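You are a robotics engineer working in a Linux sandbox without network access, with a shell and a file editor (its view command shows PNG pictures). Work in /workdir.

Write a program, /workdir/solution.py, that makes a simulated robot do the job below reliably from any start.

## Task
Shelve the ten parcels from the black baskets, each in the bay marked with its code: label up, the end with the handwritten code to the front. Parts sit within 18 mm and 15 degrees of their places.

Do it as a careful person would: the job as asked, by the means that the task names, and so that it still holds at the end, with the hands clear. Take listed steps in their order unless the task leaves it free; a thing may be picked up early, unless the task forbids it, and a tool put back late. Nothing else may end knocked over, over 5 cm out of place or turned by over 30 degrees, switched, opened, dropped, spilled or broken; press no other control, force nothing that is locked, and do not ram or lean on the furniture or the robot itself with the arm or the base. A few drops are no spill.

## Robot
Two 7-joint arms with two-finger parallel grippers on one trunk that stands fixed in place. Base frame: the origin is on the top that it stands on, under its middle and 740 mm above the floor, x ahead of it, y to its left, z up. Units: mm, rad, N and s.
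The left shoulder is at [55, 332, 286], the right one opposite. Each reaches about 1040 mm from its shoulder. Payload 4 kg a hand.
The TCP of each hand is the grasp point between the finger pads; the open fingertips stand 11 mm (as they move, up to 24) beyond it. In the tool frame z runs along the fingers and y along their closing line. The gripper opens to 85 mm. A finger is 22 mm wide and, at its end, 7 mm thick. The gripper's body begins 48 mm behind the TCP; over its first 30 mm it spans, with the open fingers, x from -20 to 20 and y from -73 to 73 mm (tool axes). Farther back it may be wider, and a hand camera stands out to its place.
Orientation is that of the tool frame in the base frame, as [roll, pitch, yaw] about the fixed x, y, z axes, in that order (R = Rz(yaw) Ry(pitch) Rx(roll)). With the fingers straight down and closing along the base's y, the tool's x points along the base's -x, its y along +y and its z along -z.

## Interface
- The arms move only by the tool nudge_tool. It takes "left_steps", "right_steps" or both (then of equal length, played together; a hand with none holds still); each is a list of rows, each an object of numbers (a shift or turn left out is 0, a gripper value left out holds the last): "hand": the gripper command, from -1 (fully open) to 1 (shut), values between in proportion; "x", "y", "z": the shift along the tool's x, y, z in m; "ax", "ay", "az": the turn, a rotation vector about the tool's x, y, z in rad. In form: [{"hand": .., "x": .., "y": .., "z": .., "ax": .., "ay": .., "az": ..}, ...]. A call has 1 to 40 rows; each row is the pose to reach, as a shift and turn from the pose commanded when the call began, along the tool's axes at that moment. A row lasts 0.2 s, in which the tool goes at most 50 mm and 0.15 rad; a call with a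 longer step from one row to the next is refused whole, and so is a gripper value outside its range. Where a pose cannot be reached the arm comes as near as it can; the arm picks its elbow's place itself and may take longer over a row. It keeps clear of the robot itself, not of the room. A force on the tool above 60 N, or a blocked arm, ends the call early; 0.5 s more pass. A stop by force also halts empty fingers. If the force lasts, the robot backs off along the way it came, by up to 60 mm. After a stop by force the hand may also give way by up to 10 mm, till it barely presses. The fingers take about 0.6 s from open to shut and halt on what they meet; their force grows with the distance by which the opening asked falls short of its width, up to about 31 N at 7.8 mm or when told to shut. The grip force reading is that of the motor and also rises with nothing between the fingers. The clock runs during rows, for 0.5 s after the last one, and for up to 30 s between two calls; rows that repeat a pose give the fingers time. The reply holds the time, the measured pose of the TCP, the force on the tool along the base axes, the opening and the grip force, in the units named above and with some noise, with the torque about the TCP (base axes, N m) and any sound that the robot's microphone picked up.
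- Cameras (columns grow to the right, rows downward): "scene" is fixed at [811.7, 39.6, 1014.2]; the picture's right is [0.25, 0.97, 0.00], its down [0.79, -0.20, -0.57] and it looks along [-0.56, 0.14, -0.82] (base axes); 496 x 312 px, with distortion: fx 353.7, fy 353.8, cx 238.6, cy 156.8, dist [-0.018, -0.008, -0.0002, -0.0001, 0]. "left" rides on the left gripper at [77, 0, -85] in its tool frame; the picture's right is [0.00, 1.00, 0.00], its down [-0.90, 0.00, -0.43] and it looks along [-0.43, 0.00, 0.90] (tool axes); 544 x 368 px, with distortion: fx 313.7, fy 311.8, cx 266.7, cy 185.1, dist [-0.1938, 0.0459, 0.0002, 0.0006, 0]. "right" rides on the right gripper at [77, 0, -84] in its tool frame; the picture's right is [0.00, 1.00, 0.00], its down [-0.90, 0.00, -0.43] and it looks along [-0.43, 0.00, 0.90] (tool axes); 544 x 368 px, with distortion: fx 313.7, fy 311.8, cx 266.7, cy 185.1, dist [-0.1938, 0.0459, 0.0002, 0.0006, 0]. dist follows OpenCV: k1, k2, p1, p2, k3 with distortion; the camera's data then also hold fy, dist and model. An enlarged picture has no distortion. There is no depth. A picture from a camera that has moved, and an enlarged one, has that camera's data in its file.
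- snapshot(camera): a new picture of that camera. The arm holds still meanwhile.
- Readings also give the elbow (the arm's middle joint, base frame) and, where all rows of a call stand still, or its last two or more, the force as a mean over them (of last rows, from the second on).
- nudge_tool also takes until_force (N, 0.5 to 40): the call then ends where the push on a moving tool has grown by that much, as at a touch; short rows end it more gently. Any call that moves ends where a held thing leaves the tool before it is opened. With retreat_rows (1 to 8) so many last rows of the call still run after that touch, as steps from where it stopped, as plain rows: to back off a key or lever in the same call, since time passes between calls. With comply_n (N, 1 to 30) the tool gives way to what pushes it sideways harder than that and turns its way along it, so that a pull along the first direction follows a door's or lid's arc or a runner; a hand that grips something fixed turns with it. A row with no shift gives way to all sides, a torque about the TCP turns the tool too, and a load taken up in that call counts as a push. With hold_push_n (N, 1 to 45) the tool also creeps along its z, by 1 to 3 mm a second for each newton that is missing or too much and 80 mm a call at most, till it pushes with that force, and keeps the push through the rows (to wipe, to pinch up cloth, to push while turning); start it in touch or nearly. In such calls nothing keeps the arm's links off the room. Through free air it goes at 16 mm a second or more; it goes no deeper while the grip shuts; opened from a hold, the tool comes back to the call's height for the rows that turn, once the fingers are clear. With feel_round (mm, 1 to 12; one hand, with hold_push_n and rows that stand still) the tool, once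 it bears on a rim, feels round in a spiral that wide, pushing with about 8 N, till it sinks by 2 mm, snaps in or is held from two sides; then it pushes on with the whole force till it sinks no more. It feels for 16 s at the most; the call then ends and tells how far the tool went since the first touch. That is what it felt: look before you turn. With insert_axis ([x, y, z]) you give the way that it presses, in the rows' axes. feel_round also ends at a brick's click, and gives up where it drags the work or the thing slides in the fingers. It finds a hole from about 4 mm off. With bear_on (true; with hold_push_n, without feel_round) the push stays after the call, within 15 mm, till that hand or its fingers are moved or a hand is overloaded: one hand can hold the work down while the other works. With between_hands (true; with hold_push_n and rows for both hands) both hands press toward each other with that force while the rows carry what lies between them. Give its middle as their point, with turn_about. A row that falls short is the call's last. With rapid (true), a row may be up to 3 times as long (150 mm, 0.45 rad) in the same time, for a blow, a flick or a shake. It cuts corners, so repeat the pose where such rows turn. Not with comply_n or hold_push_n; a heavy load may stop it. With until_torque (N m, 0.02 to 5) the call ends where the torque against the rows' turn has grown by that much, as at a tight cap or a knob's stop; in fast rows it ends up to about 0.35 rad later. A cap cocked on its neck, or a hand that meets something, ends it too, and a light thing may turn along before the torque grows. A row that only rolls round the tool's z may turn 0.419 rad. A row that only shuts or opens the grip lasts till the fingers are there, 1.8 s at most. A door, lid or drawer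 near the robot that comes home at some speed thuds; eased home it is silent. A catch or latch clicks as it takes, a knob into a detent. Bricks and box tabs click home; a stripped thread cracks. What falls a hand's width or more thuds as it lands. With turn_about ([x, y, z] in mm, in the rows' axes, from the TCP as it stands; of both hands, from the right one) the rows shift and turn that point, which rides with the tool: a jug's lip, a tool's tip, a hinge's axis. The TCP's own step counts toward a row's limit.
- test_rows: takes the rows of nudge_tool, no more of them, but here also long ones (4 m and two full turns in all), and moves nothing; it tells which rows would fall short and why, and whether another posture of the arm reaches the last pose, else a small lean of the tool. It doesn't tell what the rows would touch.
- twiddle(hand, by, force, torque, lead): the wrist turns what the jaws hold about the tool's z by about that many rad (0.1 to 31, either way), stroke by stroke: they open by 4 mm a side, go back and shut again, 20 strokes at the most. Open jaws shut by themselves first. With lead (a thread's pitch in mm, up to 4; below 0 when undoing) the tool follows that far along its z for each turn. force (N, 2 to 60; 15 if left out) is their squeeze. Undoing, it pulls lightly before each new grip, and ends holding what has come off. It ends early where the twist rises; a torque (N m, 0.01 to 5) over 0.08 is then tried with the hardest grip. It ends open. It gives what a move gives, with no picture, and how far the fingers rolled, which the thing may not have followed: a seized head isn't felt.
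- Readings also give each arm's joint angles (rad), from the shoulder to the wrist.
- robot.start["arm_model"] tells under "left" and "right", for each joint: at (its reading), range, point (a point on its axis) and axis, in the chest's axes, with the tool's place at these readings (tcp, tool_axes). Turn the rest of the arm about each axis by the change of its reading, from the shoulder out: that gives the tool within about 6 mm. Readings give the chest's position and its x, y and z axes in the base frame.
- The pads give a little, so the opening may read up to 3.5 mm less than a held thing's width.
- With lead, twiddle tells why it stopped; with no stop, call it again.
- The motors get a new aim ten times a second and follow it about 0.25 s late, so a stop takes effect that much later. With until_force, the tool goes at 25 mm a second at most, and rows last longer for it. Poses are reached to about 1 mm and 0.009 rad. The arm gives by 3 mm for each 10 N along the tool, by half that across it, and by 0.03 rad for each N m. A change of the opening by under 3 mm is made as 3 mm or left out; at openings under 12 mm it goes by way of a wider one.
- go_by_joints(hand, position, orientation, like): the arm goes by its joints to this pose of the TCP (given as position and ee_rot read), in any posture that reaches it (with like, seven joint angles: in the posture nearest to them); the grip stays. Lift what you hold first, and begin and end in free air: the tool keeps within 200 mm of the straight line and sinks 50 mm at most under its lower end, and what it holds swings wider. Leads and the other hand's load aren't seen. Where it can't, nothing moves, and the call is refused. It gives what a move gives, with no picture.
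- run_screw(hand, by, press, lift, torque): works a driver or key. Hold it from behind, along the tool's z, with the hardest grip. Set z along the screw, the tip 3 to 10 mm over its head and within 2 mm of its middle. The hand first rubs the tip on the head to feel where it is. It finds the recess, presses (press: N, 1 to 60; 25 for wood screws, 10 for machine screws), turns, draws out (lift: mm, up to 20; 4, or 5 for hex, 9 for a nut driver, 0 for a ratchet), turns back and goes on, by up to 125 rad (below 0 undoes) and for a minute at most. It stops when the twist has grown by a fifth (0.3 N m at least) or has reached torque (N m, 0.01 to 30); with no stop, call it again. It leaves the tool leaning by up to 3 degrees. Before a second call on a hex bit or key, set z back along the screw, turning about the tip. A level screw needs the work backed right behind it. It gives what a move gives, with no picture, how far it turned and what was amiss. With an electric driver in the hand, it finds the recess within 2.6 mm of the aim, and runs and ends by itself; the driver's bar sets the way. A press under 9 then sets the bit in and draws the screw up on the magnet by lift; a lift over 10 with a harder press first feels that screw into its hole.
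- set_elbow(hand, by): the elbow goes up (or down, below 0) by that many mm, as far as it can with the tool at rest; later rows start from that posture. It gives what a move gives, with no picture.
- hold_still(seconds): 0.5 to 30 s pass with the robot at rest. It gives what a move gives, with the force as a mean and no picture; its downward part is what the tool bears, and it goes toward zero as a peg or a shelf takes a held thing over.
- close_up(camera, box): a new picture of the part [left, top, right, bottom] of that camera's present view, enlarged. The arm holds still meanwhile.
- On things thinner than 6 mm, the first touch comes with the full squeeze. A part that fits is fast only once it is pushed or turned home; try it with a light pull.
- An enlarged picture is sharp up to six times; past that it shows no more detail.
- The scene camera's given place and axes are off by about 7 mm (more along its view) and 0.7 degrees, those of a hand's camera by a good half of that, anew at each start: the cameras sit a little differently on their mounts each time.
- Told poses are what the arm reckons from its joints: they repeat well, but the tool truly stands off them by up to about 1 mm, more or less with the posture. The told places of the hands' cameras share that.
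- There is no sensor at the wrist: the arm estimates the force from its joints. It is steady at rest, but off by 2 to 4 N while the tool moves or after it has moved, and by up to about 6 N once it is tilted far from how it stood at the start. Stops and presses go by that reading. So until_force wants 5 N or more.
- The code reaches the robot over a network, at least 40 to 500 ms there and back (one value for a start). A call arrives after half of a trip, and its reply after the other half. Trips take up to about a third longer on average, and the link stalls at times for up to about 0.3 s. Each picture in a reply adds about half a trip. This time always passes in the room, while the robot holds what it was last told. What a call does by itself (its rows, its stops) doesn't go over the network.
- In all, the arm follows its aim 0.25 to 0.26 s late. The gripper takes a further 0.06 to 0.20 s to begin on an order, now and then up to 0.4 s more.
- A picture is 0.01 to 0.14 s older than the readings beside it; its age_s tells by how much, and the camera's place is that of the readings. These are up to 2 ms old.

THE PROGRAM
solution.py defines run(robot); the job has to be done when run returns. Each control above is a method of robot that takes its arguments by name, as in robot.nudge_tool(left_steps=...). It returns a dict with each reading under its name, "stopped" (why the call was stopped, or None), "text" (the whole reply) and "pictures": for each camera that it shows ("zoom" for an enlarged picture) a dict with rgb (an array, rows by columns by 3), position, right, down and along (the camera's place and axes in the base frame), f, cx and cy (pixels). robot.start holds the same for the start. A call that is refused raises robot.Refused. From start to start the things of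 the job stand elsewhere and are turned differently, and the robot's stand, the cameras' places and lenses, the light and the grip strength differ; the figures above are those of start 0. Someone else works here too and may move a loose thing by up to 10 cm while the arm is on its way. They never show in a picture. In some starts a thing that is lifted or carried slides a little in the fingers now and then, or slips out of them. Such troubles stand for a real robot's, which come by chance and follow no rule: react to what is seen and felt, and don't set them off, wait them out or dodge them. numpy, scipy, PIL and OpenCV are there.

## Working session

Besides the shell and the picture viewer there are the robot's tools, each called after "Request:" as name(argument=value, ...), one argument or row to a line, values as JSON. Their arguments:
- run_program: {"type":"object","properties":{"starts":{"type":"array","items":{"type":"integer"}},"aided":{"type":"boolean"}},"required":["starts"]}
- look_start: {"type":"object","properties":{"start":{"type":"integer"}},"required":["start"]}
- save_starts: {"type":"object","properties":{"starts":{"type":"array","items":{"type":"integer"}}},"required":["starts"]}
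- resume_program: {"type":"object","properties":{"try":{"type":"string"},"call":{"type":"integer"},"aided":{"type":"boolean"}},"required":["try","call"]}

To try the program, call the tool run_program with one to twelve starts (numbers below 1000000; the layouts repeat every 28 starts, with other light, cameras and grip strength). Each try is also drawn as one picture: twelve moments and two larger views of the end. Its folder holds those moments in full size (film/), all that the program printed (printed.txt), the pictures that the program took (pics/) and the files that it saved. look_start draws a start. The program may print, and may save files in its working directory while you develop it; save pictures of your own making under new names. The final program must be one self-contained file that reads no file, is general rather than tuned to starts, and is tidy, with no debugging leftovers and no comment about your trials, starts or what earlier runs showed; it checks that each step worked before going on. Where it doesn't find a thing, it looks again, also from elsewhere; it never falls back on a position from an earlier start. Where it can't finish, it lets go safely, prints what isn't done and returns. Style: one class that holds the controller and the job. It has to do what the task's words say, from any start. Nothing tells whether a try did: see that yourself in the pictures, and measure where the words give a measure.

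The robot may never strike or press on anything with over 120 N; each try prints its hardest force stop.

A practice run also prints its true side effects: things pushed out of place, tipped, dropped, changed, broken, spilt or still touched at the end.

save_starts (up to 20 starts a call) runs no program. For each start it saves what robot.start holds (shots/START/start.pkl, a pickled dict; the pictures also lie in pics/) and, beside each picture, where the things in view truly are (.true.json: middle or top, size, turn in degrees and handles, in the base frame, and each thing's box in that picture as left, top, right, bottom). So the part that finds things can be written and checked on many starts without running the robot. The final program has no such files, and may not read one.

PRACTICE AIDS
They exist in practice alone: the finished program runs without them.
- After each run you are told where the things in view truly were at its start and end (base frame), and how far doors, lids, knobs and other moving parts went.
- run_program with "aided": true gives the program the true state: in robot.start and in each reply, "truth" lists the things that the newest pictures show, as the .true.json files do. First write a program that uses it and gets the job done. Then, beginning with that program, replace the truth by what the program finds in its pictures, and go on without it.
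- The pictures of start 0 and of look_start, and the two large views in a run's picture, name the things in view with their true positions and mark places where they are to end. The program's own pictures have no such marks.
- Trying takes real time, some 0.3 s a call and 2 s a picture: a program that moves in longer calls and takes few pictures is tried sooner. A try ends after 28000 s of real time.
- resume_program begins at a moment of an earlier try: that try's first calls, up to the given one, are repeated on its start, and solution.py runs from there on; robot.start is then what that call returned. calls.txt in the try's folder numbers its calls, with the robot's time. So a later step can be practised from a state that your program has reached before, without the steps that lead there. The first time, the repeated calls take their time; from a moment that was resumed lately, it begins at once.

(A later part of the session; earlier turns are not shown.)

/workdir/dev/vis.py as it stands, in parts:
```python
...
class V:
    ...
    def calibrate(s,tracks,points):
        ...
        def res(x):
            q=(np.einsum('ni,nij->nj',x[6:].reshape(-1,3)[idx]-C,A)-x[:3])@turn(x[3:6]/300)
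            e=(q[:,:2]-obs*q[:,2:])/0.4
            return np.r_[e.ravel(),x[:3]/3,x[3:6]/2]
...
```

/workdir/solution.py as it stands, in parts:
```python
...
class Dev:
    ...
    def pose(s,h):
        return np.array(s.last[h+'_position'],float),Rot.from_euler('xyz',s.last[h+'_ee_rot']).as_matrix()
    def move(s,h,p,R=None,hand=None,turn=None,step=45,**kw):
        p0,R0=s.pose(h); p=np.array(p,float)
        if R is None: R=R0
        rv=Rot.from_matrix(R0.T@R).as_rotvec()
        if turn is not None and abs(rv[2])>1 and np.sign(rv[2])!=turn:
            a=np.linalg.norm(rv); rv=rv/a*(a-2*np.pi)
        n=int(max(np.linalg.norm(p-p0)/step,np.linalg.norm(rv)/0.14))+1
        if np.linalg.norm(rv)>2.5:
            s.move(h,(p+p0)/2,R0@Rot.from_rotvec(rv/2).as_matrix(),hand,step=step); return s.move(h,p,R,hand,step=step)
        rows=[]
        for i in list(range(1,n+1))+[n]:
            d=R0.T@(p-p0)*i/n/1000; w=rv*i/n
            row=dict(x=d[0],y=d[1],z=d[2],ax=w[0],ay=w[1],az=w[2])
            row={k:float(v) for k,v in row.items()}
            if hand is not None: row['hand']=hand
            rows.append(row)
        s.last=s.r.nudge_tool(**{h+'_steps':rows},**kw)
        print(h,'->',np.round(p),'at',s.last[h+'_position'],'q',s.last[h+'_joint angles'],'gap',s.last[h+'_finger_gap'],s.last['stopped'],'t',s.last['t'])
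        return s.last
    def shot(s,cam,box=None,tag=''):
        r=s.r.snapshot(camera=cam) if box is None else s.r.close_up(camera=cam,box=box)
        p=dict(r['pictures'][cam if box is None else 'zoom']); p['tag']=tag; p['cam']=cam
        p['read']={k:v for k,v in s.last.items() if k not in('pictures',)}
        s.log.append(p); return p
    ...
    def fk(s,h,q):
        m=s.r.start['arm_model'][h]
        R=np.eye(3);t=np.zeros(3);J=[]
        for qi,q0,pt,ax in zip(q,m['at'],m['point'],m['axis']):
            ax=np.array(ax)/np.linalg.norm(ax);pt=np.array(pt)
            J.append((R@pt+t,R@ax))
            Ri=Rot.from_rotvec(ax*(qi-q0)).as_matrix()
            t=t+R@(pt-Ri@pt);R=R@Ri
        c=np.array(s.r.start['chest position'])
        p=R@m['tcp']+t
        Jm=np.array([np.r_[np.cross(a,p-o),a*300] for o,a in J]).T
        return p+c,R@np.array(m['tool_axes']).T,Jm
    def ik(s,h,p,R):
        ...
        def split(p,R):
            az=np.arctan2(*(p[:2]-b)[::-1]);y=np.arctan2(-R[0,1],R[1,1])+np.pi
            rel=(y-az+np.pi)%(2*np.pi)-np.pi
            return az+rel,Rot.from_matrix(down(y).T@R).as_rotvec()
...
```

View /workdir/tmp/m.png

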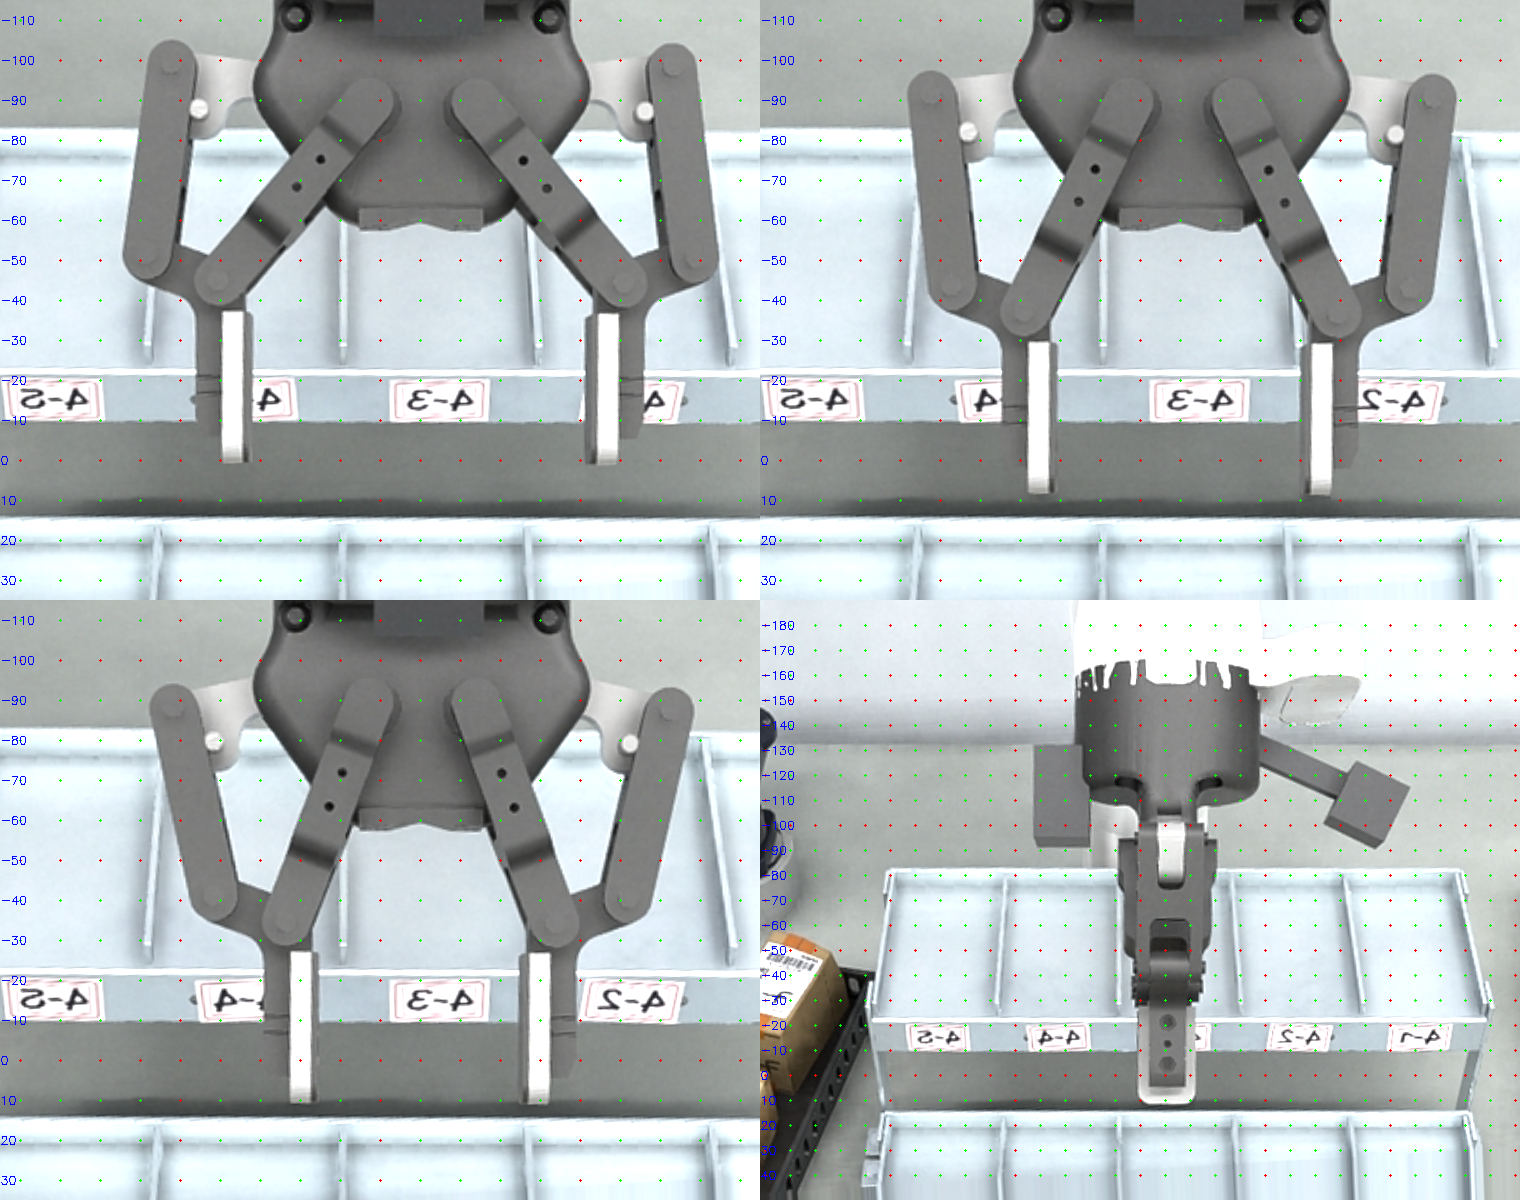

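```bash
cd /workdir; cat > dev/core.py <<'E'
"""Shelve ten coded parcels from two baskets, each in the bay whose tag bears its code.

Units are mm and rad. A parcel's frame lies in the middle of its top, with x toward the end that
bears the handwritten code (the foot of the label) and z out of the label.
"""
import functools
import itertools
from types import SimpleNamespace

import cv2
import numpy as np
from scipy import ndimage, optimize
from scipy.spatial.transform import Rotation

PARCEL_COUNT = 10

# The rack, from the middle of its lower front edge: x to the front, z up from the table.
BAY_PITCH, BAY_DEPTH, BAYS_PER_TIER, DIVIDER_HEIGHT = 78.0, 126.0, 5, 12.0
TIERS = ((0.0, 25.3, 40.0), (140.0, 120.5, 135.0))  # set back by, tag height, shelf height
BAY_SETBACK = 67.0
TAG_AXES = np.array([[0.0, 0, 1], [0, 1, 0], [-1, 0, 0]])

BASKET_SIZE, BASKET_RIM, BASKET_WALL, BASKET_FLOOR = (356.0, 210.0), 34.0, 6.0, 4.0
USUAL_TOP = 58.0

# The printed form of a label: from and to along it, from and to across it, brightness.
LABEL_LAYOUT = (
    (0, 1, 0, 1, 1.0), (.02, .09, .04, .40, .62), (.02, .09, .62, .95, .8), (.12, .26, .08, .9, .56),
    (.27, .35, .2, .8, .8), (.36, .55, .05, .62, .9), (.38, .54, .7, .95, .6), (.62, .85, .15, .42, .66),
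    (.72, .77, .42, .62, .6), (.62, .85, .62, .88, .68), (.9, .95, .1, .7, .8))
LABEL_SHARE = 0.89  # of the parcel's width
TEXTURE_STEP = 0.8

FULL_GAP = 85.2
CAMERA_ON_TOOL = np.array([77.0, 0.0, -85.0])
FLIP = np.diag([1.0, -1.0, -1.0])  # from a parcel's axes to those of the tool that grips it
FLAT, FREE, IN_GRIP = [0, 1, 5], [0, 1, 2, 3, 4, 5], [0, 1, 2, 4, 5]  # freedoms of a picture fit


class Trouble(Exception):
    """A step did not work, and the job cannot go on."""


def turn(vector):
    return Rotation.from_rotvec(vector).as_matrix()


def rotvec(axes):
    return Rotation.from_matrix(axes).as_rotvec()


def heading(yaw):
    return turn([0.0, 0.0, yaw])


def wrap(angle):
    return (angle + np.pi) % (2 * np.pi) - np.pi


def yaw_of(axes):
    return np.arctan2(axes[1, 0], axes[0, 0])


def downward(yaw, pitch=0.0):
    """Tool axes with the fingers down and the camera toward yaw; pitch tips the fingers away from it."""
    return heading(yaw) @ FLIP @ turn([0.0, -pitch, 0.0])


def grid(centre, axes, size, step):
    """Points of a plane patch, with rows along its x axis and columns along its y axis."""
    a, b = [(np.arange(n) - (n - 1) / 2) * step for n in np.round(np.divide(size, step)).astype(int)]
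    return centre + a[:, None, None] * axes[:, 0] + b[None, :, None] * axes[:, 1]


def block(centre, yaw, length, width, top):
    """An upright obstacle that reaches down to the table."""
    return np.array([centre[0], centre[1], yaw, length / 2, width / 2, top])


def clearance(points, blocks):
    """The least distance of the points (..., n, 3) from each block; below zero inside it."""
    x, y, yaw, half_length, half_width, top = np.reshape(blocks, (-1, 6)).T
    dx, dy = points[..., 0, None] - x, points[..., 1, None] - y
    along = abs(dx * np.cos(yaw) + dy * np.sin(yaw)) - half_length
    across = abs(dy * np.cos(yaw) - dx * np.sin(yaw)) - half_width
    return np.maximum(np.maximum(along, across), points[..., 2, None] - top).min(axis=-2)


def tip_reach(gap):
    """How far the fingertips stand beyond the TCP at this opening."""
    return np.sqrt(57.5 ** 2 - (gap / 2 - 5.6) ** 2) - 33.0


def hand_outline(gap):
    """Points on the underside of fingers, knuckles and camera, in the tool frame."""
    profile = ((0, 0, 11), (7.5, 0, 11), (14, 6, 8), (14, 39, 14), (23, 42, 14), (32, 45, 14))
    points = [(x * half, side * (gap / 2 + out), tip_reach(gap) - up)
              for out, up, half in profile for side in (-1, 1) for x in (-1, 0, 1)]
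    points += [(x, y, -48.0) for x in (-20, 20) for y in (-70, 0, 70)]
    points += [(x, y, -78.0) for x in (-58, 60, 97) for y in (-22, 22)]
    return np.array(points)


class ParcelShelver:
    """Drives the arm that stands behind the rack and does the job with it."""

    def __init__(self, robot):
        self.robot = robot
        self.reading = robot.start
        self.hand = None
        self.mount = np.zeros(6)  # how the hand camera sits off its told place: shift, turn
        self.parcels = []
        self.bays = []
        self.baskets = []
        self.rack = None
        self.load = None  # outline of the held parcel in the tool frame

    # ------------------------------------------------------------------ motion

    def pose(self, hand=None):
        hand = hand or self.hand
        axes = Rotation.from_euler("xyz", self.reading[hand + "_ee_rot"]).as_matrix()
        return np.array(self.reading[hand + "_position"], float), axes

    def gap(self):
        return self.reading[self.hand + "_finger_gap"]

    def arm_foot(self, hand=None):
        return np.array(self.robot.start["arm_model"][hand or self.hand]["point"][0][:2])

    def is_at(self, position, axes, within=4.0):
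        here, here_axes = self.pose()
        return np.linalg.norm(here - position) < within and np.linalg.norm(rotvec(here_axes.T @ axes)) < 0.04

    def play(self, poses, hand=None, **options):
        """Run through the poses, one a row. True if nothing stopped the arm."""
        hand = hand or self.hand
        while poses:
            here, here_axes = self.pose(hand)
            rows = []
            for position, axes in poses[:40]:
                swing = rotvec(here_axes.T @ axes)
                if np.linalg.norm(swing) > 2.8:
                    break
                values = [*(here_axes.T @ (position - here) / 1000), *swing]
                rows.append(dict(zip(("x", "y", "z", "ax", "ay", "az"), map(float, values))))
            poses = poses[len(rows):]
            try:
                self.reading = self.robot.nudge_tool(**{hand + "_steps": rows}, **options)
            except self.robot.Refused:
                return False
            if self.reading["stopped"]:
                return False
        return True

    def set_gap(self, gap):
        command = float(np.clip(1 - 2 * gap / FULL_GAP, -1, 1))
        self.reading = self.robot.nudge_tool(**{self.hand + "_steps": [{"hand": command}]})

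    def leg(self, start, end, stride=34.0):
        """Eased poses from one (position, yaw, lean) to the next."""
        (p0, yaw0, lean0), (p1, yaw1, lean1) = start, end
        swing = abs(yaw1 - yaw0) + np.linalg.norm(lean1 - lean0)
        count = int(max(np.linalg.norm(p1 - p0) / stride, swing / 0.115)) + 2
        share = np.cumsum(np.minimum(1, np.minimum(np.arange(count) + 1, count - np.arange(count)) / 2))
        return [(p0 + (p1 - p0) * t, downward(yaw0 + (yaw1 - yaw0) * t) @ turn(lean0 + (lean1 - lean0) * t))
                for t in share / share[-1]]

    def unwound(self, position, axes, hand=None, present=False):
        """A pose as (position, yaw, lean), with the yaw counted the way that the last joint allows."""
        hand = hand or self.hand
        bearing = np.arctan2(*(position[:2] - self.arm_foot(hand))[::-1])
        swing = rotvec(axes @ FLIP)
        yaw = 2 * np.arctan2(*Rotation.from_rotvec(swing).as_quat()[2:])
        wound = 0.0
        if present:
            model = self.robot.start["arm_model"][hand]
            sense = -np.sign(np.dot(model["axis"][6], model["tool_axes"][2]))
            wound = sense * self.reading[hand + "_joint angles"][6]
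        yaw = bearing + wound + wrap(yaw - bearing - wound)
        return position, yaw, rotvec(downward(yaw).T @ axes)

    def line(self, position, axes, stride=34.0, **options):
        """Go straight to a pose near by."""
        start = self.unwound(*self.pose())
        _, yaw, lean = self.unwound(position, axes)
        return self.play(self.leg(start, (position, start[1] + wrap(yaw - start[1]), lean), stride), **options)

    def crossing(self, start, end, height, hand=None):
        """The level part of a journey; it swings wide of the arm's own foot."""
        foot = self.arm_foot(hand)
        least = min(200.0, *[np.linalg.norm(p[0][:2] - foot) for p in (start, end)])
        ends = [(np.array([*p[0][:2], max(height, p[0][2])]), p[1], p[2]) for p in (start, end)]
        for stride in (34.0, 24.0, 14.0):
            poses = self.leg(*ends, stride)
            for position, _ in poses:
                out = position[:2] - foot
                position[:2] = foot + out * max(1, least / np.linalg.norm(out))
            if np.linalg.norm(np.diff([p for p, _ in poses], axis=0), axis=1).max() < 46:
                break
        return ends, poses

    def travel(self, position, axes):
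        """Go up as far as the things on the way ask, across, and down to a pose."""
        start, end = self.unwound(*self.pose(), present=True), self.unwound(position, axes)
        outline = hand_outline(self.gap())
        if self.load is not None:
            outline = np.vstack([outline, self.load])
        blocks = self.fixed_blocks() + [self.parcel_block(p) for p in self.parcels if not p.held]
        for height in np.arange(min(start[0][2], position[2]), 330, 10):
            ends, across = self.crossing(start, end, height)
            if not blocks or clearance(np.vstack([p + outline @ a.T for p, a in across]), blocks).min() > 14:
                break
        poses = self.leg(start, ends[0]) if ends[0][0][2] > start[0][2] + 1 else []
        if not self.play(poses + across):
            return False
        if not self.is_at(*across[-1]) and not self.change_posture(ends[1][0], axes):
            return False
        if ends[1][0][2] > position[2] + 1 and not self.line(position, axes):
            return False
        return self.is_at(position, axes)

    def kinematics(self, joints):
        """The tool's position and axes at these joint angles, and their Jacobian."""
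        model = self.robot.start["arm_model"][self.hand]
        axes, shift, hinges = np.eye(3), np.array(self.robot.start["chest position"], float), []
        for angle, at, point, axis in zip(joints, model["at"], model["point"], model["axis"]):
            hinges.append((axes @ point + shift, axes @ axis))
            step = turn(np.multiply(axis, angle - at))
            shift, axes = shift + axes @ (point - step @ point), axes @ step
        position = axes @ model["tcp"] + shift
        jacobian = np.array([[*np.cross(axis, position - point), *(300 * axis)] for point, axis in hinges]).T
        return position, axes @ np.transpose(model["tool_axes"]), jacobian

    def posture(self, position, axes):
        """Joint angles for a pose, with the elbow up as far as the joints' ranges allow; None if out of reach."""
        model = self.robot.start["arm_model"][self.hand]
        low, high = np.transpose(model["range"])
        spare = np.array([0.05, 0.05, 0.05, 0.0, 0.05, 0.0, 0.15])
        bearing = np.arctan2(*(position[:2] - self.arm_foot())[::-1]) * model["axis"][0][2]
        found = []
        for roll in (-2.0, 0.0, 2.0):
            def misses(joints):
                reached, reached_axes, _ = self.kinematics(joints)
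                return np.r_[reached - position, 300 * rotvec(reached_axes @ axes.T), 2 * joints[2]]

            def slopes(joints):
                return np.vstack([self.kinematics(joints)[2], 2 * np.eye(7)[2]])

            seed = np.clip([bearing, 0.3, 0, 1.6, 0, 1.2, roll], low + 0.2, high - 0.2)
            fit = optimize.least_squares(misses, seed, slopes, (low + spare, high - spare), max_nfev=40)
            if np.linalg.norm(fit.fun[:6]) < 2:
                found.append(fit.x)
        return min(found, key=lambda joints: abs(joints[2]) + 0.1 * abs(joints[6]), default=None)

    def change_posture(self, position, axes):
        """Reach a pose by the joints, from well above everything."""
        here, here_axes = self.pose()
        above = np.array([*position[:2], max(position[2], 340.0)])
        joints = self.posture(above, axes)
        if joints is None:
            return False
        self.line(np.array([*here[:2], max(here[2], 340.0)]), here_axes)
        try:
            self.reading = self.robot.go_by_joints(
                hand=self.hand, position=above.tolist(), like=joints.tolist(),
                orientation=Rotation.from_matrix(axes).as_euler("xyz").tolist())
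        except self.robot.Refused:
            return False
        return not self.reading["stopped"] and self.line(position, axes) and self.is_at(position, axes)

    def park(self, hand):
        """Swing an arm out to its own side."""
        start = self.unwound(*self.pose(hand), hand, present=True)
        foot = self.arm_foot(hand)
        spot = np.array([foot[0] + 140, foot[1] + np.sign(foot[1]) * 320, 390.0])
        bearings = [np.arctan2(*(p[:2] - foot)[::-1]) for p in (start[0], spot)]
        ends, across = self.crossing(start, (spot, start[1] + bearings[1] - bearings[0], np.zeros(3)), 350, hand)
        return self.play(self.leg(start, ends[0]) + across, hand)

    def aim(self, place, yaw, pitch):
        """Bring the hand camera to a place."""
        axes = downward(yaw, pitch)
        return self.travel(np.asarray(place) - axes @ CAMERA_ON_TOOL, axes)

    # ------------------------------------------------------------------ pictures

    def as_view(self, picture, calibrated=True):
        rgb = picture["rgb"].astype(np.float32)
        return SimpleNamespace(
            rgb=rgb, paper=rgb.min(axis=2), red=rgb[..., 0].copy(), calibrated=calibrated,
            place=np.array(picture["position"], float),
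            axes=np.array([picture["right"], picture["down"], picture["along"]], float).T,
            focus=np.array([picture["f"], picture.get("fy", picture["f"])]),
            middle=np.array([picture["cx"], picture["cy"]]), dist=picture.get("dist", np.zeros(5)))

    def snapshot(self):
        return self.as_view(self.robot.snapshot(camera=self.hand)["pictures"][self.hand])

    def close_up(self, view, point, half_width):
        """An enlarged picture of what lies round a point of the present view."""
        height, width = view.paper.shape
        half = half_width * view.focus[0] / np.linalg.norm(point - view.place) * np.array([1, height / width])
        half = np.minimum(half, [width / 2, height / 2])
        middle = np.clip(self.project(view, point[None])[0], half, [width, height] - half)
        box = [int(v) for v in (*(middle - half), *(middle + half))]
        return self.as_view(self.robot.close_up(camera=self.hand, box=box)["pictures"]["zoom"])

    def camera(self, view):
        mount = self.mount if view.calibrated else np.zeros(6)
        return view.place + view.axes @ mount[:3], view.axes @ turn(mount[3:])

    def direction(self, view, points):
        """Where points lie in the camera's ideal picture plane."""
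        place, axes = self.camera(view)
        local = (points - place) @ axes
        return local[..., :2] / np.maximum(local[..., 2:], 1e-3)

    def project(self, view, points):
        x, y = np.moveaxis(self.direction(view, points), -1, 0)
        k1, k2, p1, p2, k3 = view.dist
        r = np.minimum(x * x + y * y, 2.5)
        gain = 1 + r * (k1 + r * (k2 + r * k3))
        bent = np.stack([x * gain + 2 * p1 * x * y + p2 * (r + 2 * x * x),
                         y * gain + 2 * p2 * x * y + p1 * (r + 2 * y * y)], axis=-1)
        return np.where(r[..., None] < 2.5, bent * view.focus + view.middle, -1e4)

    def sample(self, view, image, points, step=None):
        """The image's values at a grid of points, smoothed to suit its step, and which points are in view."""
        if step:
            distance = np.linalg.norm(points.mean(axis=(0, 1)) - view.place)
            image = cv2.GaussianBlur(image, (0, 0), max(0.3, 0.4 * step * view.focus[0] / distance))
        u, v = np.moveaxis(self.project(view, points).astype(np.float32), -1, 0)
        inside = (u >= 0) & (u <= image.shape[1] - 1) & (v >= 0) & (v <= image.shape[0] - 1)
        return cv2.remap(image, u, v, cv2.INTER_LINEAR, borderMode=cv2.BORDER_REPLICATE), inside

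    def cardboard(self, view):
        """How brown each pixel is, with the picture's colour cast taken out."""
        rgb = cv2.GaussianBlur(view.rgb, (0, 0), 0.8)
        cast = np.median((rgb[..., 0] + 10) / (rgb[..., 2] + 10))
        red, blue = rgb[..., 0], rgb[..., 2] * np.float32(np.clip(cast, 0.7, 1.25))
        return (red - blue) / (red + blue + 20)

    def search(self, view, image, patterns, step, centre, span, yaws, least):
        """Where patterns match on the level plane through centre: (score, point, yaw, pattern's number)."""
        plan, inside = self.sample(view, image, grid(centre, np.eye(3), (2 * span, 2 * span), step), step)
        plan[~inside] = np.median(plan)
        middle, hits = (len(plan) - 1) / 2, []
        for yaw in yaws:
            warp = cv2.getRotationMatrix2D((middle, middle), -np.degrees(yaw), 1)
            turned = cv2.warpAffine(plan, warp, plan.shape, borderMode=cv2.BORDER_REFLECT)
            for number, pattern in enumerate(patterns):
                score = cv2.matchTemplate(turned, pattern, cv2.TM_CCOEFF_NORMED)
                for peak in np.argwhere((score > least) & (score == cv2.dilate(score, np.ones((15, 15))))):
                    offset = (peak + (np.array(pattern.shape) - 1) / 2 - middle) * step
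                    hits.append((score[tuple(peak)], centre + heading(yaw) @ [*offset, 0], yaw, number))
        kept = []
        for hit in sorted(hits, key=lambda hit: -hit[0]):
            if all(np.linalg.norm(hit[1] - other[1]) > 30 for other in kept):
                kept.append(hit)
        return kept

    def align(self, view, image, pattern, step, centre, axes, free, blurs=(2.5, 1.2)):
        """Fit a flat pattern to the picture; free picks from its shifts, its turns and its scale."""
        place, _ = self.camera(view)
        local, scale = grid(np.zeros(3), np.eye(3), np.multiply(pattern.shape, step), step), 1.0
        image = cv2.GaussianBlur(image, (0, 0), max(0.3, 0.4 * step * view.focus[0] / np.linalg.norm(centre - place)))

        def detail(values, inside, blur):
            weight = inside.astype(np.float32)
            fine, coarse = [cv2.GaussianBlur(values * weight, (0, 0), sigma / step)
                            / np.maximum(cv2.GaussianBlur(weight, (0, 0), sigma / step), 1e-3)
                            for sigma in (blur, 3 * blur + 4)]
            return (fine - coarse) / ((fine - coarse)[inside].std() + 1e-6)

        for blur in blurs:
            for _ in range(15):
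                patch, inside = self.sample(view, image, centre + scale * local @ axes.T)
                core = ndimage.binary_erosion(inside)
                eye = (place - centre) @ axes
                if core.mean() < 0.35 or eye[2] < 10:
                    return SimpleNamespace(centre=centre, axes=axes, scale=scale, score=0.0, seen=0.0)
                seen, wanted = detail(patch, inside, blur), detail(pattern, inside, blur)
                du, dv = [slope[core] for slope in np.gradient((seen + wanted) / 2, step * scale)]
                points = scale * local[core]
                rays = points - eye
                slope = np.stack([du, dv, -(du * rays[:, 0] + dv * rays[:, 1]) / rays[:, 2]], axis=1)
                jacobian = np.c_[slope, np.cross(points, slope) / 30, (slope * points).sum(axis=1) / 30][:, free]
                miss = (wanted - seen)[core]
                weighted = jacobian.T / (1 + (miss / 0.7) ** 2)
                normal = weighted @ jacobian
                change = np.zeros(7)
                damping = (1e-4 * np.trace(normal) / len(free) + 1e-9) * np.eye(len(free))
                change[free] = np.linalg.solve(normal + damping, weighted @ miss)
                change *= min(1, 2 * blur / max(abs(change).max(), 1e-9))
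                centre, axes = centre + axes @ change[:3], axes @ turn(change[3:6] / 30)
                scale *= np.exp(change[6] / 30)
                if abs(change).max() < 0.03:
                    break
        score = float(np.mean(seen[core] * wanted[core]) / (seen[core].std() * wanted[core].std() + 1e-6))
        return SimpleNamespace(centre=centre, axes=axes, scale=scale, score=score, seen=float(inside.mean()))

    # ------------------------------------------------------------------ labels, tags and codes

    def label_pattern(self, width, step):
        points = grid(np.zeros(3), np.eye(3), (1.55 * width, 1.1 * width), step / 2)
        along, across = points[..., 0] / (1.414 * width) + 0.5, points[..., 1] / width + 0.5
        pattern = np.full(along.shape, 0.35, np.float32)
        for top, foot, left, right, shade in LABEL_LAYOUT:
            pattern[(along > top) & (along < foot) & (across > left) & (across < right)] = shade
        return cv2.resize(pattern, None, fx=0.5, fy=0.5, interpolation=cv2.INTER_AREA)

    def find_labels(self, view, centre, span):
        """The upward labels round a point, as they show on the level plane through it."""
        widths, labels = (39, 44, 50), []
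        patterns = [self.label_pattern(width, 1.6) for width in widths]
        hits = self.search(view, view.paper, patterns, 1.6, centre, span, np.radians(range(0, 360, 10)), 0.45)
        for _, point, yaw, number in hits[:16]:
            pattern = self.label_pattern(widths[number], TEXTURE_STEP)
            label = max((self.align(view, view.paper, pattern, TEXTURE_STEP, point, heading(yaw + flip), FLAT + [6])
                         for flip in (0, np.pi)), key=lambda fit: fit.score)
            if label.score > 0.72 and label.seen > 0.9:
                label.width = widths[number] * label.scale
                labels.append(label)
        return labels

    def tag_pattern(self, step, count=1):
        points = grid(np.zeros(3), np.eye(3), (28, 48 + BAY_PITCH * (count - 1)), step / 2)
        up, across = abs(points[..., 0]), abs((points[..., 1] + BAY_PITCH / 2) % BAY_PITCH - BAY_PITCH / 2)
        pattern = np.where((up < 12) & (across < 20), 1.0, 0.78).astype(np.float32)
        pattern[(up < 6.5) & (across > 4.5) & (across < 13)] = 0.62
        pattern[(up < 1) & (across < 13)] = 0.45
        return cv2.resize(pattern, None, fx=0.5, fy=0.5, interpolation=cv2.INTER_AREA)

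    def find_tag_rows(self, view):
        """The rack's pose at which both rows of tags match best: (score, front middle, yaw)."""
        step, best = 1.5, (-1.0, None, None)
        row = self.tag_pattern(step, BAYS_PER_TIER)
        for yaw in np.radians(np.arange(-15, 16, 1.5)):
            axes = heading(yaw)
            for ahead in np.arange(70, 260, 3.0):
                front, score = view.place * [1, 1, 0] - [ahead, 0, 0], 0
                for back, height, _ in TIERS:
                    strip = grid(front + axes @ [-back, 0, height], axes @ TAG_AXES, (len(row) * step, 660), step)
                    score = score + cv2.matchTemplate(self.sample(view, view.red, strip)[0], row, cv2.TM_CCOEFF_NORMED)[0]
                peak = int(np.argmax(score))
                if score[peak] / len(TIERS) > best[0]:
                    best = (score[peak] / len(TIERS), front + axes[:, 1] * (peak - (len(score) - 1) / 2) * step, yaw)
        return best

    def read_digits(self, view, centre, axes, size):
        """The ink of the two digits of a code, each brought to one size."""
        patch = cv2.GaussianBlur(self.sample(view, view.red, grid(centre, axes, size, size[0] / 60))[0], (0, 0), 1)
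        white, black = np.percentile(patch, [70, 4])
        ink = np.clip((white - patch) / (white - black + 1e-6), 0, 1).astype(np.float32)
        _, blobs, stats, _ = cv2.connectedComponentsWithStats((ink > 0.5).astype(np.uint8))
        height, width = ink.shape
        strokes = np.isin(blobs, [i for i, (x, y, w, h, area) in enumerate(stats) if i and area > 40
                                  and y < 0.65 * height and y + h > 0.35 * height
                                  and x < 0.92 * width and x + w > 0.08 * width])
        if not strokes.any():
            return []
        ink *= cv2.dilate(strokes.astype(np.uint8), np.ones((5, 5)))
        first, last = np.flatnonzero(strokes.any(axis=0))[[0, -1]]
        wide, digits = int(0.36 * (last - first)) + 1, []
        for columns in (slice(first, first + wide), slice(last + 1 - wide, last + 1)):
            top, foot = np.flatnonzero(strokes[:, columns].any(axis=1))[[0, -1]]
            digit = cv2.resize(ink[top:foot + 1, columns], (24, 32), interpolation=cv2.INTER_AREA)
            digits.append(cv2.GaussianBlur(np.pad(digit, 4), (0, 0), 1.3))
        return digits

    def likeness(self, code, other):
        """How alike two handwritten codes are, allowing for slant and breadth; 1 is the same."""
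        warps = [np.array([[wide, slant, 20 - 16 * wide - 20 * slant], [0, 1, 2]])
                 for wide in (0.85, 1, 1.18) for slant in (-0.15, 0, 0.15)]
        return sum(max(cv2.matchTemplate(cv2.warpAffine(a, warp, (40, 44)), b, cv2.TM_CCOEFF_NORMED).max()
                       for warp in warps) for a, b in zip(code, other)) / 2

    # ------------------------------------------------------------------ survey

    def cardboard_heaps(self, pictures):
        """The two places on the table with the most cardboard about them."""
        step = 6.0
        table = grid(np.array([260.0, 0, USUAL_TOP]), np.eye(3), (540, 2000), step)
        brown = np.zeros(table.shape[:2], np.float32)
        for picture in pictures:
            view = self.as_view(picture, calibrated=False)
            values, inside = self.sample(view, self.cardboard(view), table)
            brown[inside & (values > 0.18)] = 1
        density, heaps = cv2.GaussianBlur(brown, (0, 0), 70 / step), []
        for _ in range(2):
            peak = table[np.unravel_index(np.argmax(density), density.shape)]
            near = (abs(table[..., 1] - peak[1]) < 200) & (brown > 0)
            heaps.append(np.percentile(table[near], [8, 92], axis=0).mean(axis=0) if near.any() else peak)
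            density[abs(table[..., 1] - peak[1]) < 420] = -1
        return sorted(heaps, key=lambda heap: -abs(heap[1]))

    def outward(self, point):
        """The camera's yaw that suits the arm best over a point beside the rack."""
        return np.pi / 2 * np.sign(point[1] - self.arm_foot()[1])

    def overview(self, point):
        """A picture from high over a point."""
        yaw = self.outward(point) if abs(point[1] - self.arm_foot()[1]) > 150 else 0.0
        self.aim([point[0], point[1] - 20 * np.sin(yaw), 430], yaw, -0.25)
        return self.snapshot()

    def find_basket(self, view, near):
        """The pose of the basket round a point, from its dark rim against the table."""
        step = 3.0
        points = grid(np.zeros(3), np.eye(3), np.add(BASKET_SIZE, 30), step)
        out = (abs(points[..., :2]) - np.divide(BASKET_SIZE, 2)).max(axis=-1)
        pattern = np.clip(out / step + 0.5, 0, 1).astype(np.float32)
        grey = view.rgb.mean(axis=2)
        table = np.minimum(grey / np.percentile(grey, 60), 1).astype(np.float32)
        table[cv2.dilate((self.cardboard(view) > 0.1).astype(np.uint8), np.ones((3, 3))) > 0] = 0.3
        table = cv2.morphologyEx(table, cv2.MORPH_OPEN, np.ones((7, 7)))
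        centre = np.array([near[0], near[1], BASKET_RIM])
        hits = self.search(view, table, [pattern], step, centre, 290, np.radians(np.arange(-45, 46, 1.5)), 0.3)
        if not hits:
            return None
        fit = self.align(view, table, pattern, step, hits[0][1], heading(hits[0][2]), FLAT, (3.0,))
        return SimpleNamespace(centre=fit.centre, yaw=yaw_of(fit.axes), score=hits[0][0])

    def survey_basket(self, near, views):
        """Look at each parcel round a point from straight above. Gives the picture of them all."""
        for _ in range(3):
            whole = self.overview(near)
            labels = self.find_labels(whole, np.array([near[0], near[1], USUAL_TOP]), 260)
            if not labels:
                return None
            before, near = near, np.mean([label.centre for label in labels], axis=0)
            if np.linalg.norm((near - before)[:2]) < 45:
                break
        views.append(whole)
        middle = min(labels, key=lambda label: np.linalg.norm(label.centre - near))
        labels.sort(key=lambda label: (label is middle, label.centre[0]))
        for label in labels:
            if any(np.linalg.norm((label.centre - p.centre)[:2]) < 30 for p in self.parcels):
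                continue
            yaw = 0.0 if label is middle else self.outward(label.centre)
            self.aim([*label.centre[:2], 290], yaw, -0.2)
            views.append(self.snapshot())
            close = self.close_up(views[-1], label.centre, 105)
            for seen in self.find_labels(close, label.centre, 70):
                if np.linalg.norm(seen.centre - label.centre) < 25:
                    self.parcels.append(SimpleNamespace(
                        centre=seen.centre, axes=seen.axes, label_width=seen.width, portrait=close,
                        size=np.array([115.0, 56.0, 70.0]), held=False, shelved=False, tries=0))
        return whole, near

    def survey_rack(self, y):
        """Find the tags from the front. Gives the pictures of them."""
        for offset in (0, 120, -120, 240, -240):
            self.aim([580, y + offset, 380], 0.0, 0.4)
            views = [self.snapshot()]
            score, front, yaw = self.find_tag_rows(views[0])
            if score > 0.3:
                break
        else:
            raise Trouble("the rack's tags were not found")
        self.rack, axes, close = SimpleNamespace(front=front, yaw=yaw), heading(yaw), []
        for side in (100, -100):
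            self.aim(front + axes @ [180, side, 250], yaw, 0.7)
            views.append(self.snapshot())
            close += [self.close_up(views[-1], front + axes @ [-back, side, height], 150) for back, height, _ in TIERS]
        self.bays = []
        for (back, height, shelf), column in itertools.product(TIERS, range(BAYS_PER_TIER)):
            offset = np.array([-back, BAY_PITCH * (column - (BAYS_PER_TIER - 1) / 2), height])
            for view in close + views:
                tag = self.align(view, view.red, self.tag_pattern(0.5), 0.5, front + axes @ offset,
                                 axes @ TAG_AXES, [0, 1], (2.5, 1.5))
                if tag.seen > 0.99 and tag.score > 0.5:
                    self.bays.append(SimpleNamespace(
                        centre=tag.centre, axes=tag.axes, offset=offset, shelf=shelf, portrait=view,
                        code=self.read_digits(view, tag.centre, tag.axes, (19, 35))))
                    break
            else:
                raise Trouble("a bay's tag could not be read")
        return close + views

    def track(self, thing, size, views, free, blurs):
        """The directions in which the pictures show a label or a tag, beginning with its portrait."""
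        patch = grid(thing.centre, thing.axes, size, TEXTURE_STEP)
        texture = self.sample(thing.portrait, thing.portrait.paper, patch, TEXTURE_STEP)[0]
        sightings = [(thing.portrait, self.direction(thing.portrait, thing.centre))]
        for view in views:
            eye = (view.place - thing.centre) @ thing.axes
            if np.linalg.norm(view.place - thing.portrait.place) > 5 and eye[2] > 0.35 * np.linalg.norm(eye):
                fit = self.align(view, view.paper, texture, TEXTURE_STEP, thing.centre, thing.axes, free, blurs)
                if fit.score > 0.82 and fit.seen > 0.95:
                    sightings.append((view, self.direction(view, fit.centre)))
        return sightings

    def calibrate(self, basket_views, rack_views, blurs):
        """Adjust the camera's mounting and the places of labels and tags together to all pictures."""
        things = self.parcels + self.bays
        tracks = [self.track(p, np.multiply((1.5, 1.05), p.label_width), basket_views, FLAT + [6], blurs)
                  for p in self.parcels] + [self.track(bay, (24, 40), rack_views, [0, 1], (1.5,)) for bay in self.bays]
        owner = [number for number, track in enumerate(tracks) for _ in track]
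        views, directions = zip(*itertools.chain(*tracks))
        places, axes = np.array([v.place for v in views]), np.array([v.axes for v in views])
        heights = np.array([USUAL_TOP] * len(self.parcels) + [bay.offset[2] for bay in self.bays])
        leeway = np.array([30.0] * len(self.parcels) + [1.5] * len(self.bays))

        def misses(values):
            points = values[6:].reshape(-1, 3)
            local = (np.einsum("ni,nij->nj", points[owner] - places, axes) - values[:3]) @ turn(values[3:6] / 300)
            aside = local[:, :2] - np.array(directions) * local[:, 2:]
            return np.r_[aside.ravel() / 0.4, (points[:, 2] - heights) / leeway, values[:3] / 3, values[3:6] / 2]

        seed = np.r_[self.mount[:3], self.mount[3:] * 300, np.ravel([thing.centre for thing in things])]
        values = optimize.least_squares(misses, seed, loss="soft_l1").x
        ranges = [np.linalg.norm(p.centre - self.camera(p.portrait)[0]) for p in self.parcels]
        self.mount = np.r_[values[:3], values[3:6] / 300]
        for thing, point in zip(things, values[6:].reshape(-1, 3)):
            thing.centre = point
        for parcel, before in zip(self.parcels, ranges):
            parcel.label_width *= np.linalg.norm(parcel.centre - self.camera(parcel.portrait)[0]) / before

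    def describe(self, parcel):
        """Take a parcel's size, code and looks from its portrait."""
        view, width, step = parcel.portrait, parcel.label_width, 0.5
        label = self.align(view, view.paper, self.label_pattern(width, TEXTURE_STEP), TEXTURE_STEP,
                           parcel.centre, parcel.axes, [5], (1.2,))
        parcel.axes = label.axes
        parcel.code = self.read_digits(view, parcel.centre + 0.335 * width * parcel.axes[:, 0], parcel.axes,
                                       (0.43 * width, 0.92 * width))
        patch = grid(parcel.centre, parcel.axes, (1.5 * width, 1.05 * width), TEXTURE_STEP)
        parcel.texture = self.sample(view, view.paper, patch, TEXTURE_STEP)[0]
        brown, halves = self.cardboard(view), []
        reach = np.arange(0.707 * width + 3, 66, step)
        for sense in (1, -1):
            strip = parcel.centre + sense * reach[:, None, None] * parcel.axes[:, 0] \
                + np.linspace(-0.45, 0.45, 21)[None, :, None] * width * parcel.axes[:, 1]
            profile = np.percentile(self.sample(view, brown, strip)[0], 60, axis=1)
            beyond = np.flatnonzero(profile < 0.5 * profile[:6].mean())
            halves.append(reach[beyond[0]] if len(beyond) else reach[-1])
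        parcel.size = np.array([2 * min(halves), width / LABEL_SHARE, parcel.centre[2] - BASKET_FLOOR])

    def fit_rack(self):
        tags, offsets = [np.array([getattr(bay, name)[:2] for bay in self.bays]) for name in ("centre", "offset")]
        a, b = offsets - offsets.mean(axis=0), tags - tags.mean(axis=0)
        yaw = np.arctan2(np.sum(a[:, 0] * b[:, 1] - a[:, 1] * b[:, 0]), np.sum(a * b))
        front = np.r_[tags.mean(axis=0) - heading(yaw)[:2, :2] @ offsets.mean(axis=0), 0]
        self.rack = SimpleNamespace(front=front, yaw=yaw)

    def match_codes(self):
        """Give each parcel the bay whose tag is most like its code. Gives the worst likeness."""
        scores = np.array([[self.likeness(p.code, bay.code) for bay in self.bays] for p in self.parcels])
        rows, columns = optimize.linear_sum_assignment(-scores)
        for row, column in zip(rows, columns):
            self.parcels[row].bay = self.bays[column]
        return scores[rows, columns].min()

    def survey(self):
        outer, inner = self.cardboard_heaps(self.robot.start["pictures"].values())
        self.hand, idle = ("left", "right") if outer[1] > 0 else ("right", "left")
        self.park(idle)
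        basket_views, wholes = [], []
        wholes.append(self.survey_basket(outer, basket_views))
        rack_views = self.survey_rack((outer[1] + inner[1]) / 2)
        wholes.append(self.survey_basket(inner, basket_views))
        for blurs in ((5, 2.5, 1.2), (1.2,)):
            self.calibrate(basket_views, rack_views, blurs)
        self.fit_rack()
        self.baskets = [self.find_basket(*whole) for whole in wholes if whole]
        for parcel in self.parcels:
            self.describe(parcel)
        self.match_codes()

    # ------------------------------------------------------------------ planning

    def fixed_blocks(self):
        """The rack with its dividers and rims, and the baskets' walls."""
        blocks = []
        if self.rack:
            front, yaw, width = self.rack.front, self.rack.yaw, BAY_PITCH * BAYS_PER_TIER
            for back, _, shelf in TIERS:
                middle = front + heading(yaw) @ [-back - BAY_SETBACK, 0, 0]
                blocks.append(block(middle, yaw, 2 * BAY_SETBACK + 2, width + 12, shelf))
                blocks.append(block(middle - heading(yaw)[:, 0] * BAY_SETBACK, yaw, 4, width, shelf + DIVIDER_HEIGHT))
                for side in np.linspace(-width / 2, width / 2, BAYS_PER_TIER + 1):
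                    blocks.append(block(middle + heading(yaw)[:, 1] * side, yaw, BAY_DEPTH, 4, shelf + DIVIDER_HEIGHT))
        for basket in self.baskets:
            for side in range(4):
                yaw = basket.yaw + side * np.pi / 2
                middle = basket.centre + heading(yaw)[:, 0] * (BASKET_SIZE[side % 2] - BASKET_WALL) / 2
                blocks.append(block(middle, yaw, BASKET_WALL, BASKET_SIZE[1 - side % 2], BASKET_RIM))
        return blocks

    def corners(self, parcel):
        """Points round the parcel's top and foot, in its own frame."""
        shares = itertools.product((-0.5, -0.25, 0, 0.25, 0.5), (-0.5, 0, 0.5), (-1, 0))
        return np.array(list(shares)) * parcel.size

    def parcel_block(self, parcel, pose=None):
        centre, axes = pose or (parcel.centre, parcel.axes)
        yaw = yaw_of(axes)
        points = self.corners(parcel) @ axes.T @ heading(yaw)
        low, high = points.min(axis=0), points.max(axis=0)
        return block(centre + heading(yaw) @ (low + high) / 2, yaw, *(high - low)[:2], centre[2] + high[2])

    def goal(self, parcel):
        """The parcel's pose in its bay: in the middle, and a little off the back rim."""
        ahead = 0.25 * (BAY_DEPTH - parcel.size[0]) / 2 - BAY_SETBACK
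        offset = parcel.bay.offset * [1, 1, 0] + [ahead, 0, parcel.bay.shelf + parcel.size[2]]
        return self.rack.front + heading(self.rack.yaw) @ offset, heading(self.rack.yaw)

    def grips(self, parcel):
        """Ways to grip a parcel: the TCP's place in its frame, the opening, and how poor each is."""
        width, options = parcel.size[1], []
        for depth, along, (spare, aside) in itertools.product(
                (30, 26, 22, 18, 14), (0, 7, -7, 14, -14, 22, -22),
                ((20, 0), (14, 0), (9, 0), (6, 0), (16, 4.5), (16, -4.5), (10, 2.5), (10, -2.5))):
            cost = ((30 - depth) / 8) ** 2 + (along / 10) ** 2 + 3 / (spare / 2 - abs(aside)) + abs(aside) / 10
            if depth < parcel.size[2] - 4:
                options.append(SimpleNamespace(at=np.array([along, aside, tip_reach(width - 2) - depth]),
                                               gap=width + spare, cost=cost))
        return options

    def plan(self):
        """The parcel to take next and its grip, in the order that leaves the fingers the most room."""
        waiting = [p for p in self.parcels if not p.shelved]
        fixed = self.fixed_blocks() + [self.parcel_block(p) for p in self.parcels if p.shelved]
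        before = [self.parcel_block(p) for p in waiting]
        after = [self.parcel_block(p, self.goal(p)) for p in waiting]

        def crowding(room):
            return np.maximum(0, 5 - room) ** 2 / 4

        tables = []
        for parcel in waiting:
            grips, (goal, goal_axes), width = self.grips(parcel), self.goal(parcel), parcel.size[1]
            shut, parted = hand_outline(width - 2) @ FLIP, hand_outline(width + 8) @ FLIP
            taking = np.array([np.vstack([grip.at + hand_outline(grip.gap) @ FLIP, grip.at * [1, 0, 1] + shut])
                               for grip in grips]) @ parcel.axes.T + parcel.centre
            leaving = np.array([grip.at * [1, 0, 1] + np.vstack([parted, shut]) for grip in grips]) @ goal_axes.T + goal
            cost = np.array([grip.cost for grip in grips])
            for points in (taking, leaving):
                cost = cost + crowding(clearance(points, fixed).min(axis=1))
            tables.append((grips, cost, crowding(clearance(taking, before)), crowding(clearance(leaving, after))))

        @functools.lru_cache(maxsize=None)
        def best(left):
            gone, choices = [n for n in range(len(waiting)) if n not in left], []
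            for number in left:
                rest = tuple(n for n in left if n != number)
                _, cost, taking, leaving = tables[number]
                total = cost + taking[:, rest].sum(axis=1) + leaving[:, gone].sum(axis=1)
                choices.append((total.min() + (best(rest)[0] if rest else 0), number, int(total.argmin())))
            return min(choices, key=lambda choice: (round(choice[0], 2), waiting[choice[1]].tries))

        _, number, grip = best(tuple(range(len(waiting))))
        return waiting[number], tables[number][0][grip]

    # ------------------------------------------------------------------ keeping track

    def fit_label(self, parcel, view, free, pose=None, blurs=(4, 2.5, 1.2)):
        centre, axes = pose or (parcel.centre, parcel.axes)
        return self.align(view, view.paper, parcel.texture, TEXTURE_STEP, centre, axes, free, blurs)

    def refresh(self, parcel, view):
        """Take the parcel's pose from a picture, if it shows near where it was thought to be."""
        fit = self.fit_label(parcel, view, FLAT)
        if fit.score < 0.88 or fit.seen < 0.7:
            return False
        parcel.centre, parcel.axes = fit.centre, fit.axes
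        return True

    def recognise(self, view, centre, span):
        """Take the poses of all parcels whose labels show round a point. Gives those parcels."""
        found = []
        for label in self.find_labels(view, centre, span):
            eye, fits = self.camera(view)[0], []
            for parcel in self.parcels:
                guess = eye + (label.centre - eye) * parcel.label_width / label.width
                fits.append(self.fit_label(parcel, view, FLAT + [2], (guess, label.axes), (1.2,)))
            number = int(np.argmax([fit.score for fit in fits]))
            if fits[number].score > 0.88:
                parcel = self.parcels[number]
                parcel.centre, parcel.axes = fits[number].centre, fits[number].axes
                found.append(parcel)
        return found

    def look_for(self, parcel, near):
        raise Trouble("a parcel was lost")

    def in_bay(self, parcel):
        goal, goal_axes = self.goal(parcel)
        return np.linalg.norm(parcel.centre - goal) < 8 and np.linalg.norm(rotvec(goal_axes.T @ parcel.axes)) < 0.14

    # ------------------------------------------------------------------ handling

    def seat(self, parcel, guess):
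        """How the parcel sits in the hand, as its pose in the tool frame; None if its label doesn't show there."""
        position, axes = self.pose()
        fit = self.fit_label(parcel, self.snapshot(), IN_GRIP, (position + axes @ guess[0], axes @ guess[1]))
        if fit.score < 0.8:
            return None
        return (fit.centre - position) @ axes, axes.T @ fit.axes

    def hover(self, parcel, at):
        """The tool's pose over a grip, with the fingertips clear of the parcels round about."""
        near = [self.parcel_block(p)[5] for p in self.parcels if np.linalg.norm(p.centre - parcel.centre) < 125]
        rise = max(near) - parcel.centre[2] + 42
        return parcel.centre + parcel.axes @ [at[0], at[1], rise], parcel.axes @ FLIP

    def pick(self, parcel, grip):
        """Grip the parcel. Gives its seat in the hand, or None."""
        if not self.travel(*self.hover(parcel, grip.at)):
            return None
        self.set_gap(grip.gap)
        planned = parcel.centre
        if not self.refresh(parcel, self.snapshot()):
            self.look_for(parcel, planned)
            return None
        if np.linalg.norm(parcel.centre - planned) > 4:
            return None
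        above, axes = self.hover(parcel, grip.at)
        self.line(above, axes)
        if not self.line(parcel.centre + parcel.axes @ grip.at, axes, 5.0, until_force=8):
            self.line(above, axes)
            return None
        if grip.at[1]:
            self.line(parcel.centre + parcel.axes @ (grip.at * [1, 0, 1]), axes)
        self.set_gap(parcel.size[1] - 9)
        seat = self.seat(parcel, (-FLIP @ (grip.at * [1, 0, 1]), FLIP))
        if seat is None or abs(self.gap() - parcel.size[1] + 1.5) > 4:
            self.set_gap(grip.gap)
            self.line(above, axes)
            return None
        return seat

    def put(self, parcel, seat):
        """Carry the held parcel to its bay and set it down there."""
        goal, goal_axes = self.goal(parcel)
        axes = goal_axes @ FLIP
        parcel.held, self.load = True, seat[0] + self.corners(parcel) @ seat[1].T
        arrived = self.travel(goal - axes @ seat[0] + [0, 0, 30], axes)
        now = self.seat(parcel, seat) if arrived else None
        if now is None:
            raise Trouble("a parcel was lost on the way")
        axes = axes @ turn([0, rotvec(seat[1] @ now[1].T)[1], 0])
        down = goal - axes @ (now[0] * [1, 0, 1])
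        self.line(down + [0, 0, 22], axes)
        self.line(down + [0, 0, 5], axes, 5.0, until_force=8)
        self.line(down - [0, 0, 2], axes, 2.0, until_force=6)
        self.set_gap(parcel.size[1] + 8)
        parcel.held, self.load = False, None
        parcel.centre, parcel.axes = goal, goal_axes
        self.line(self.pose()[0] + [0, 0, 62], axes)
        if not self.refresh(parcel, self.snapshot()):
            self.look_for(parcel, goal)
        parcel.shelved = self.in_bay(parcel)

    def run(self):
        try:
            self.survey()
            for _ in range(20):
                if all(p.shelved for p in self.parcels):
                    break
                parcel, grip = self.plan()
                parcel.tries += 1
                seat = self.pick(parcel, grip)
                if seat:
                    self.put(parcel, seat)
        except Trouble as trouble:
            print("Stopped:", trouble)
        self.park(self.hand)


def run(robot):
    ParcelShelver(robot).run()
E
cat > dev/dbg.py <<'E'


# ---- development wrapper
import pickle, time, traceback
class Spy:
    def __init__(s, robot):
        s.r=robot; s.start=robot.start; s.Refused=robot.Refused; s.calls=[]; s.f=open('trace.txt','w'); s.n=0; s.t=0
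    def note(s,*a): print(*a,file=s.f,flush=True)
    def __getattr__(s,name):
        def call(**kw):
            try: r=getattr(s.r,name)(**kw)
            except s.Refused as e: s.note('  REFUSED',name,e); s.calls.append((name,kw,e.args)); raise
            s.n+=1; s.calls.append((name,kw,r)); s.t=r.get('t',s.t)
            h='left' if 'left_steps' in kw or kw.get('hand')=='left' else 'right'
            if h+'_position' in r and name not in('snapshot','close_up'):
                extra=[l for l in r['text'].split('\n') if not l.startswith(('t:','left','right','chest'))]
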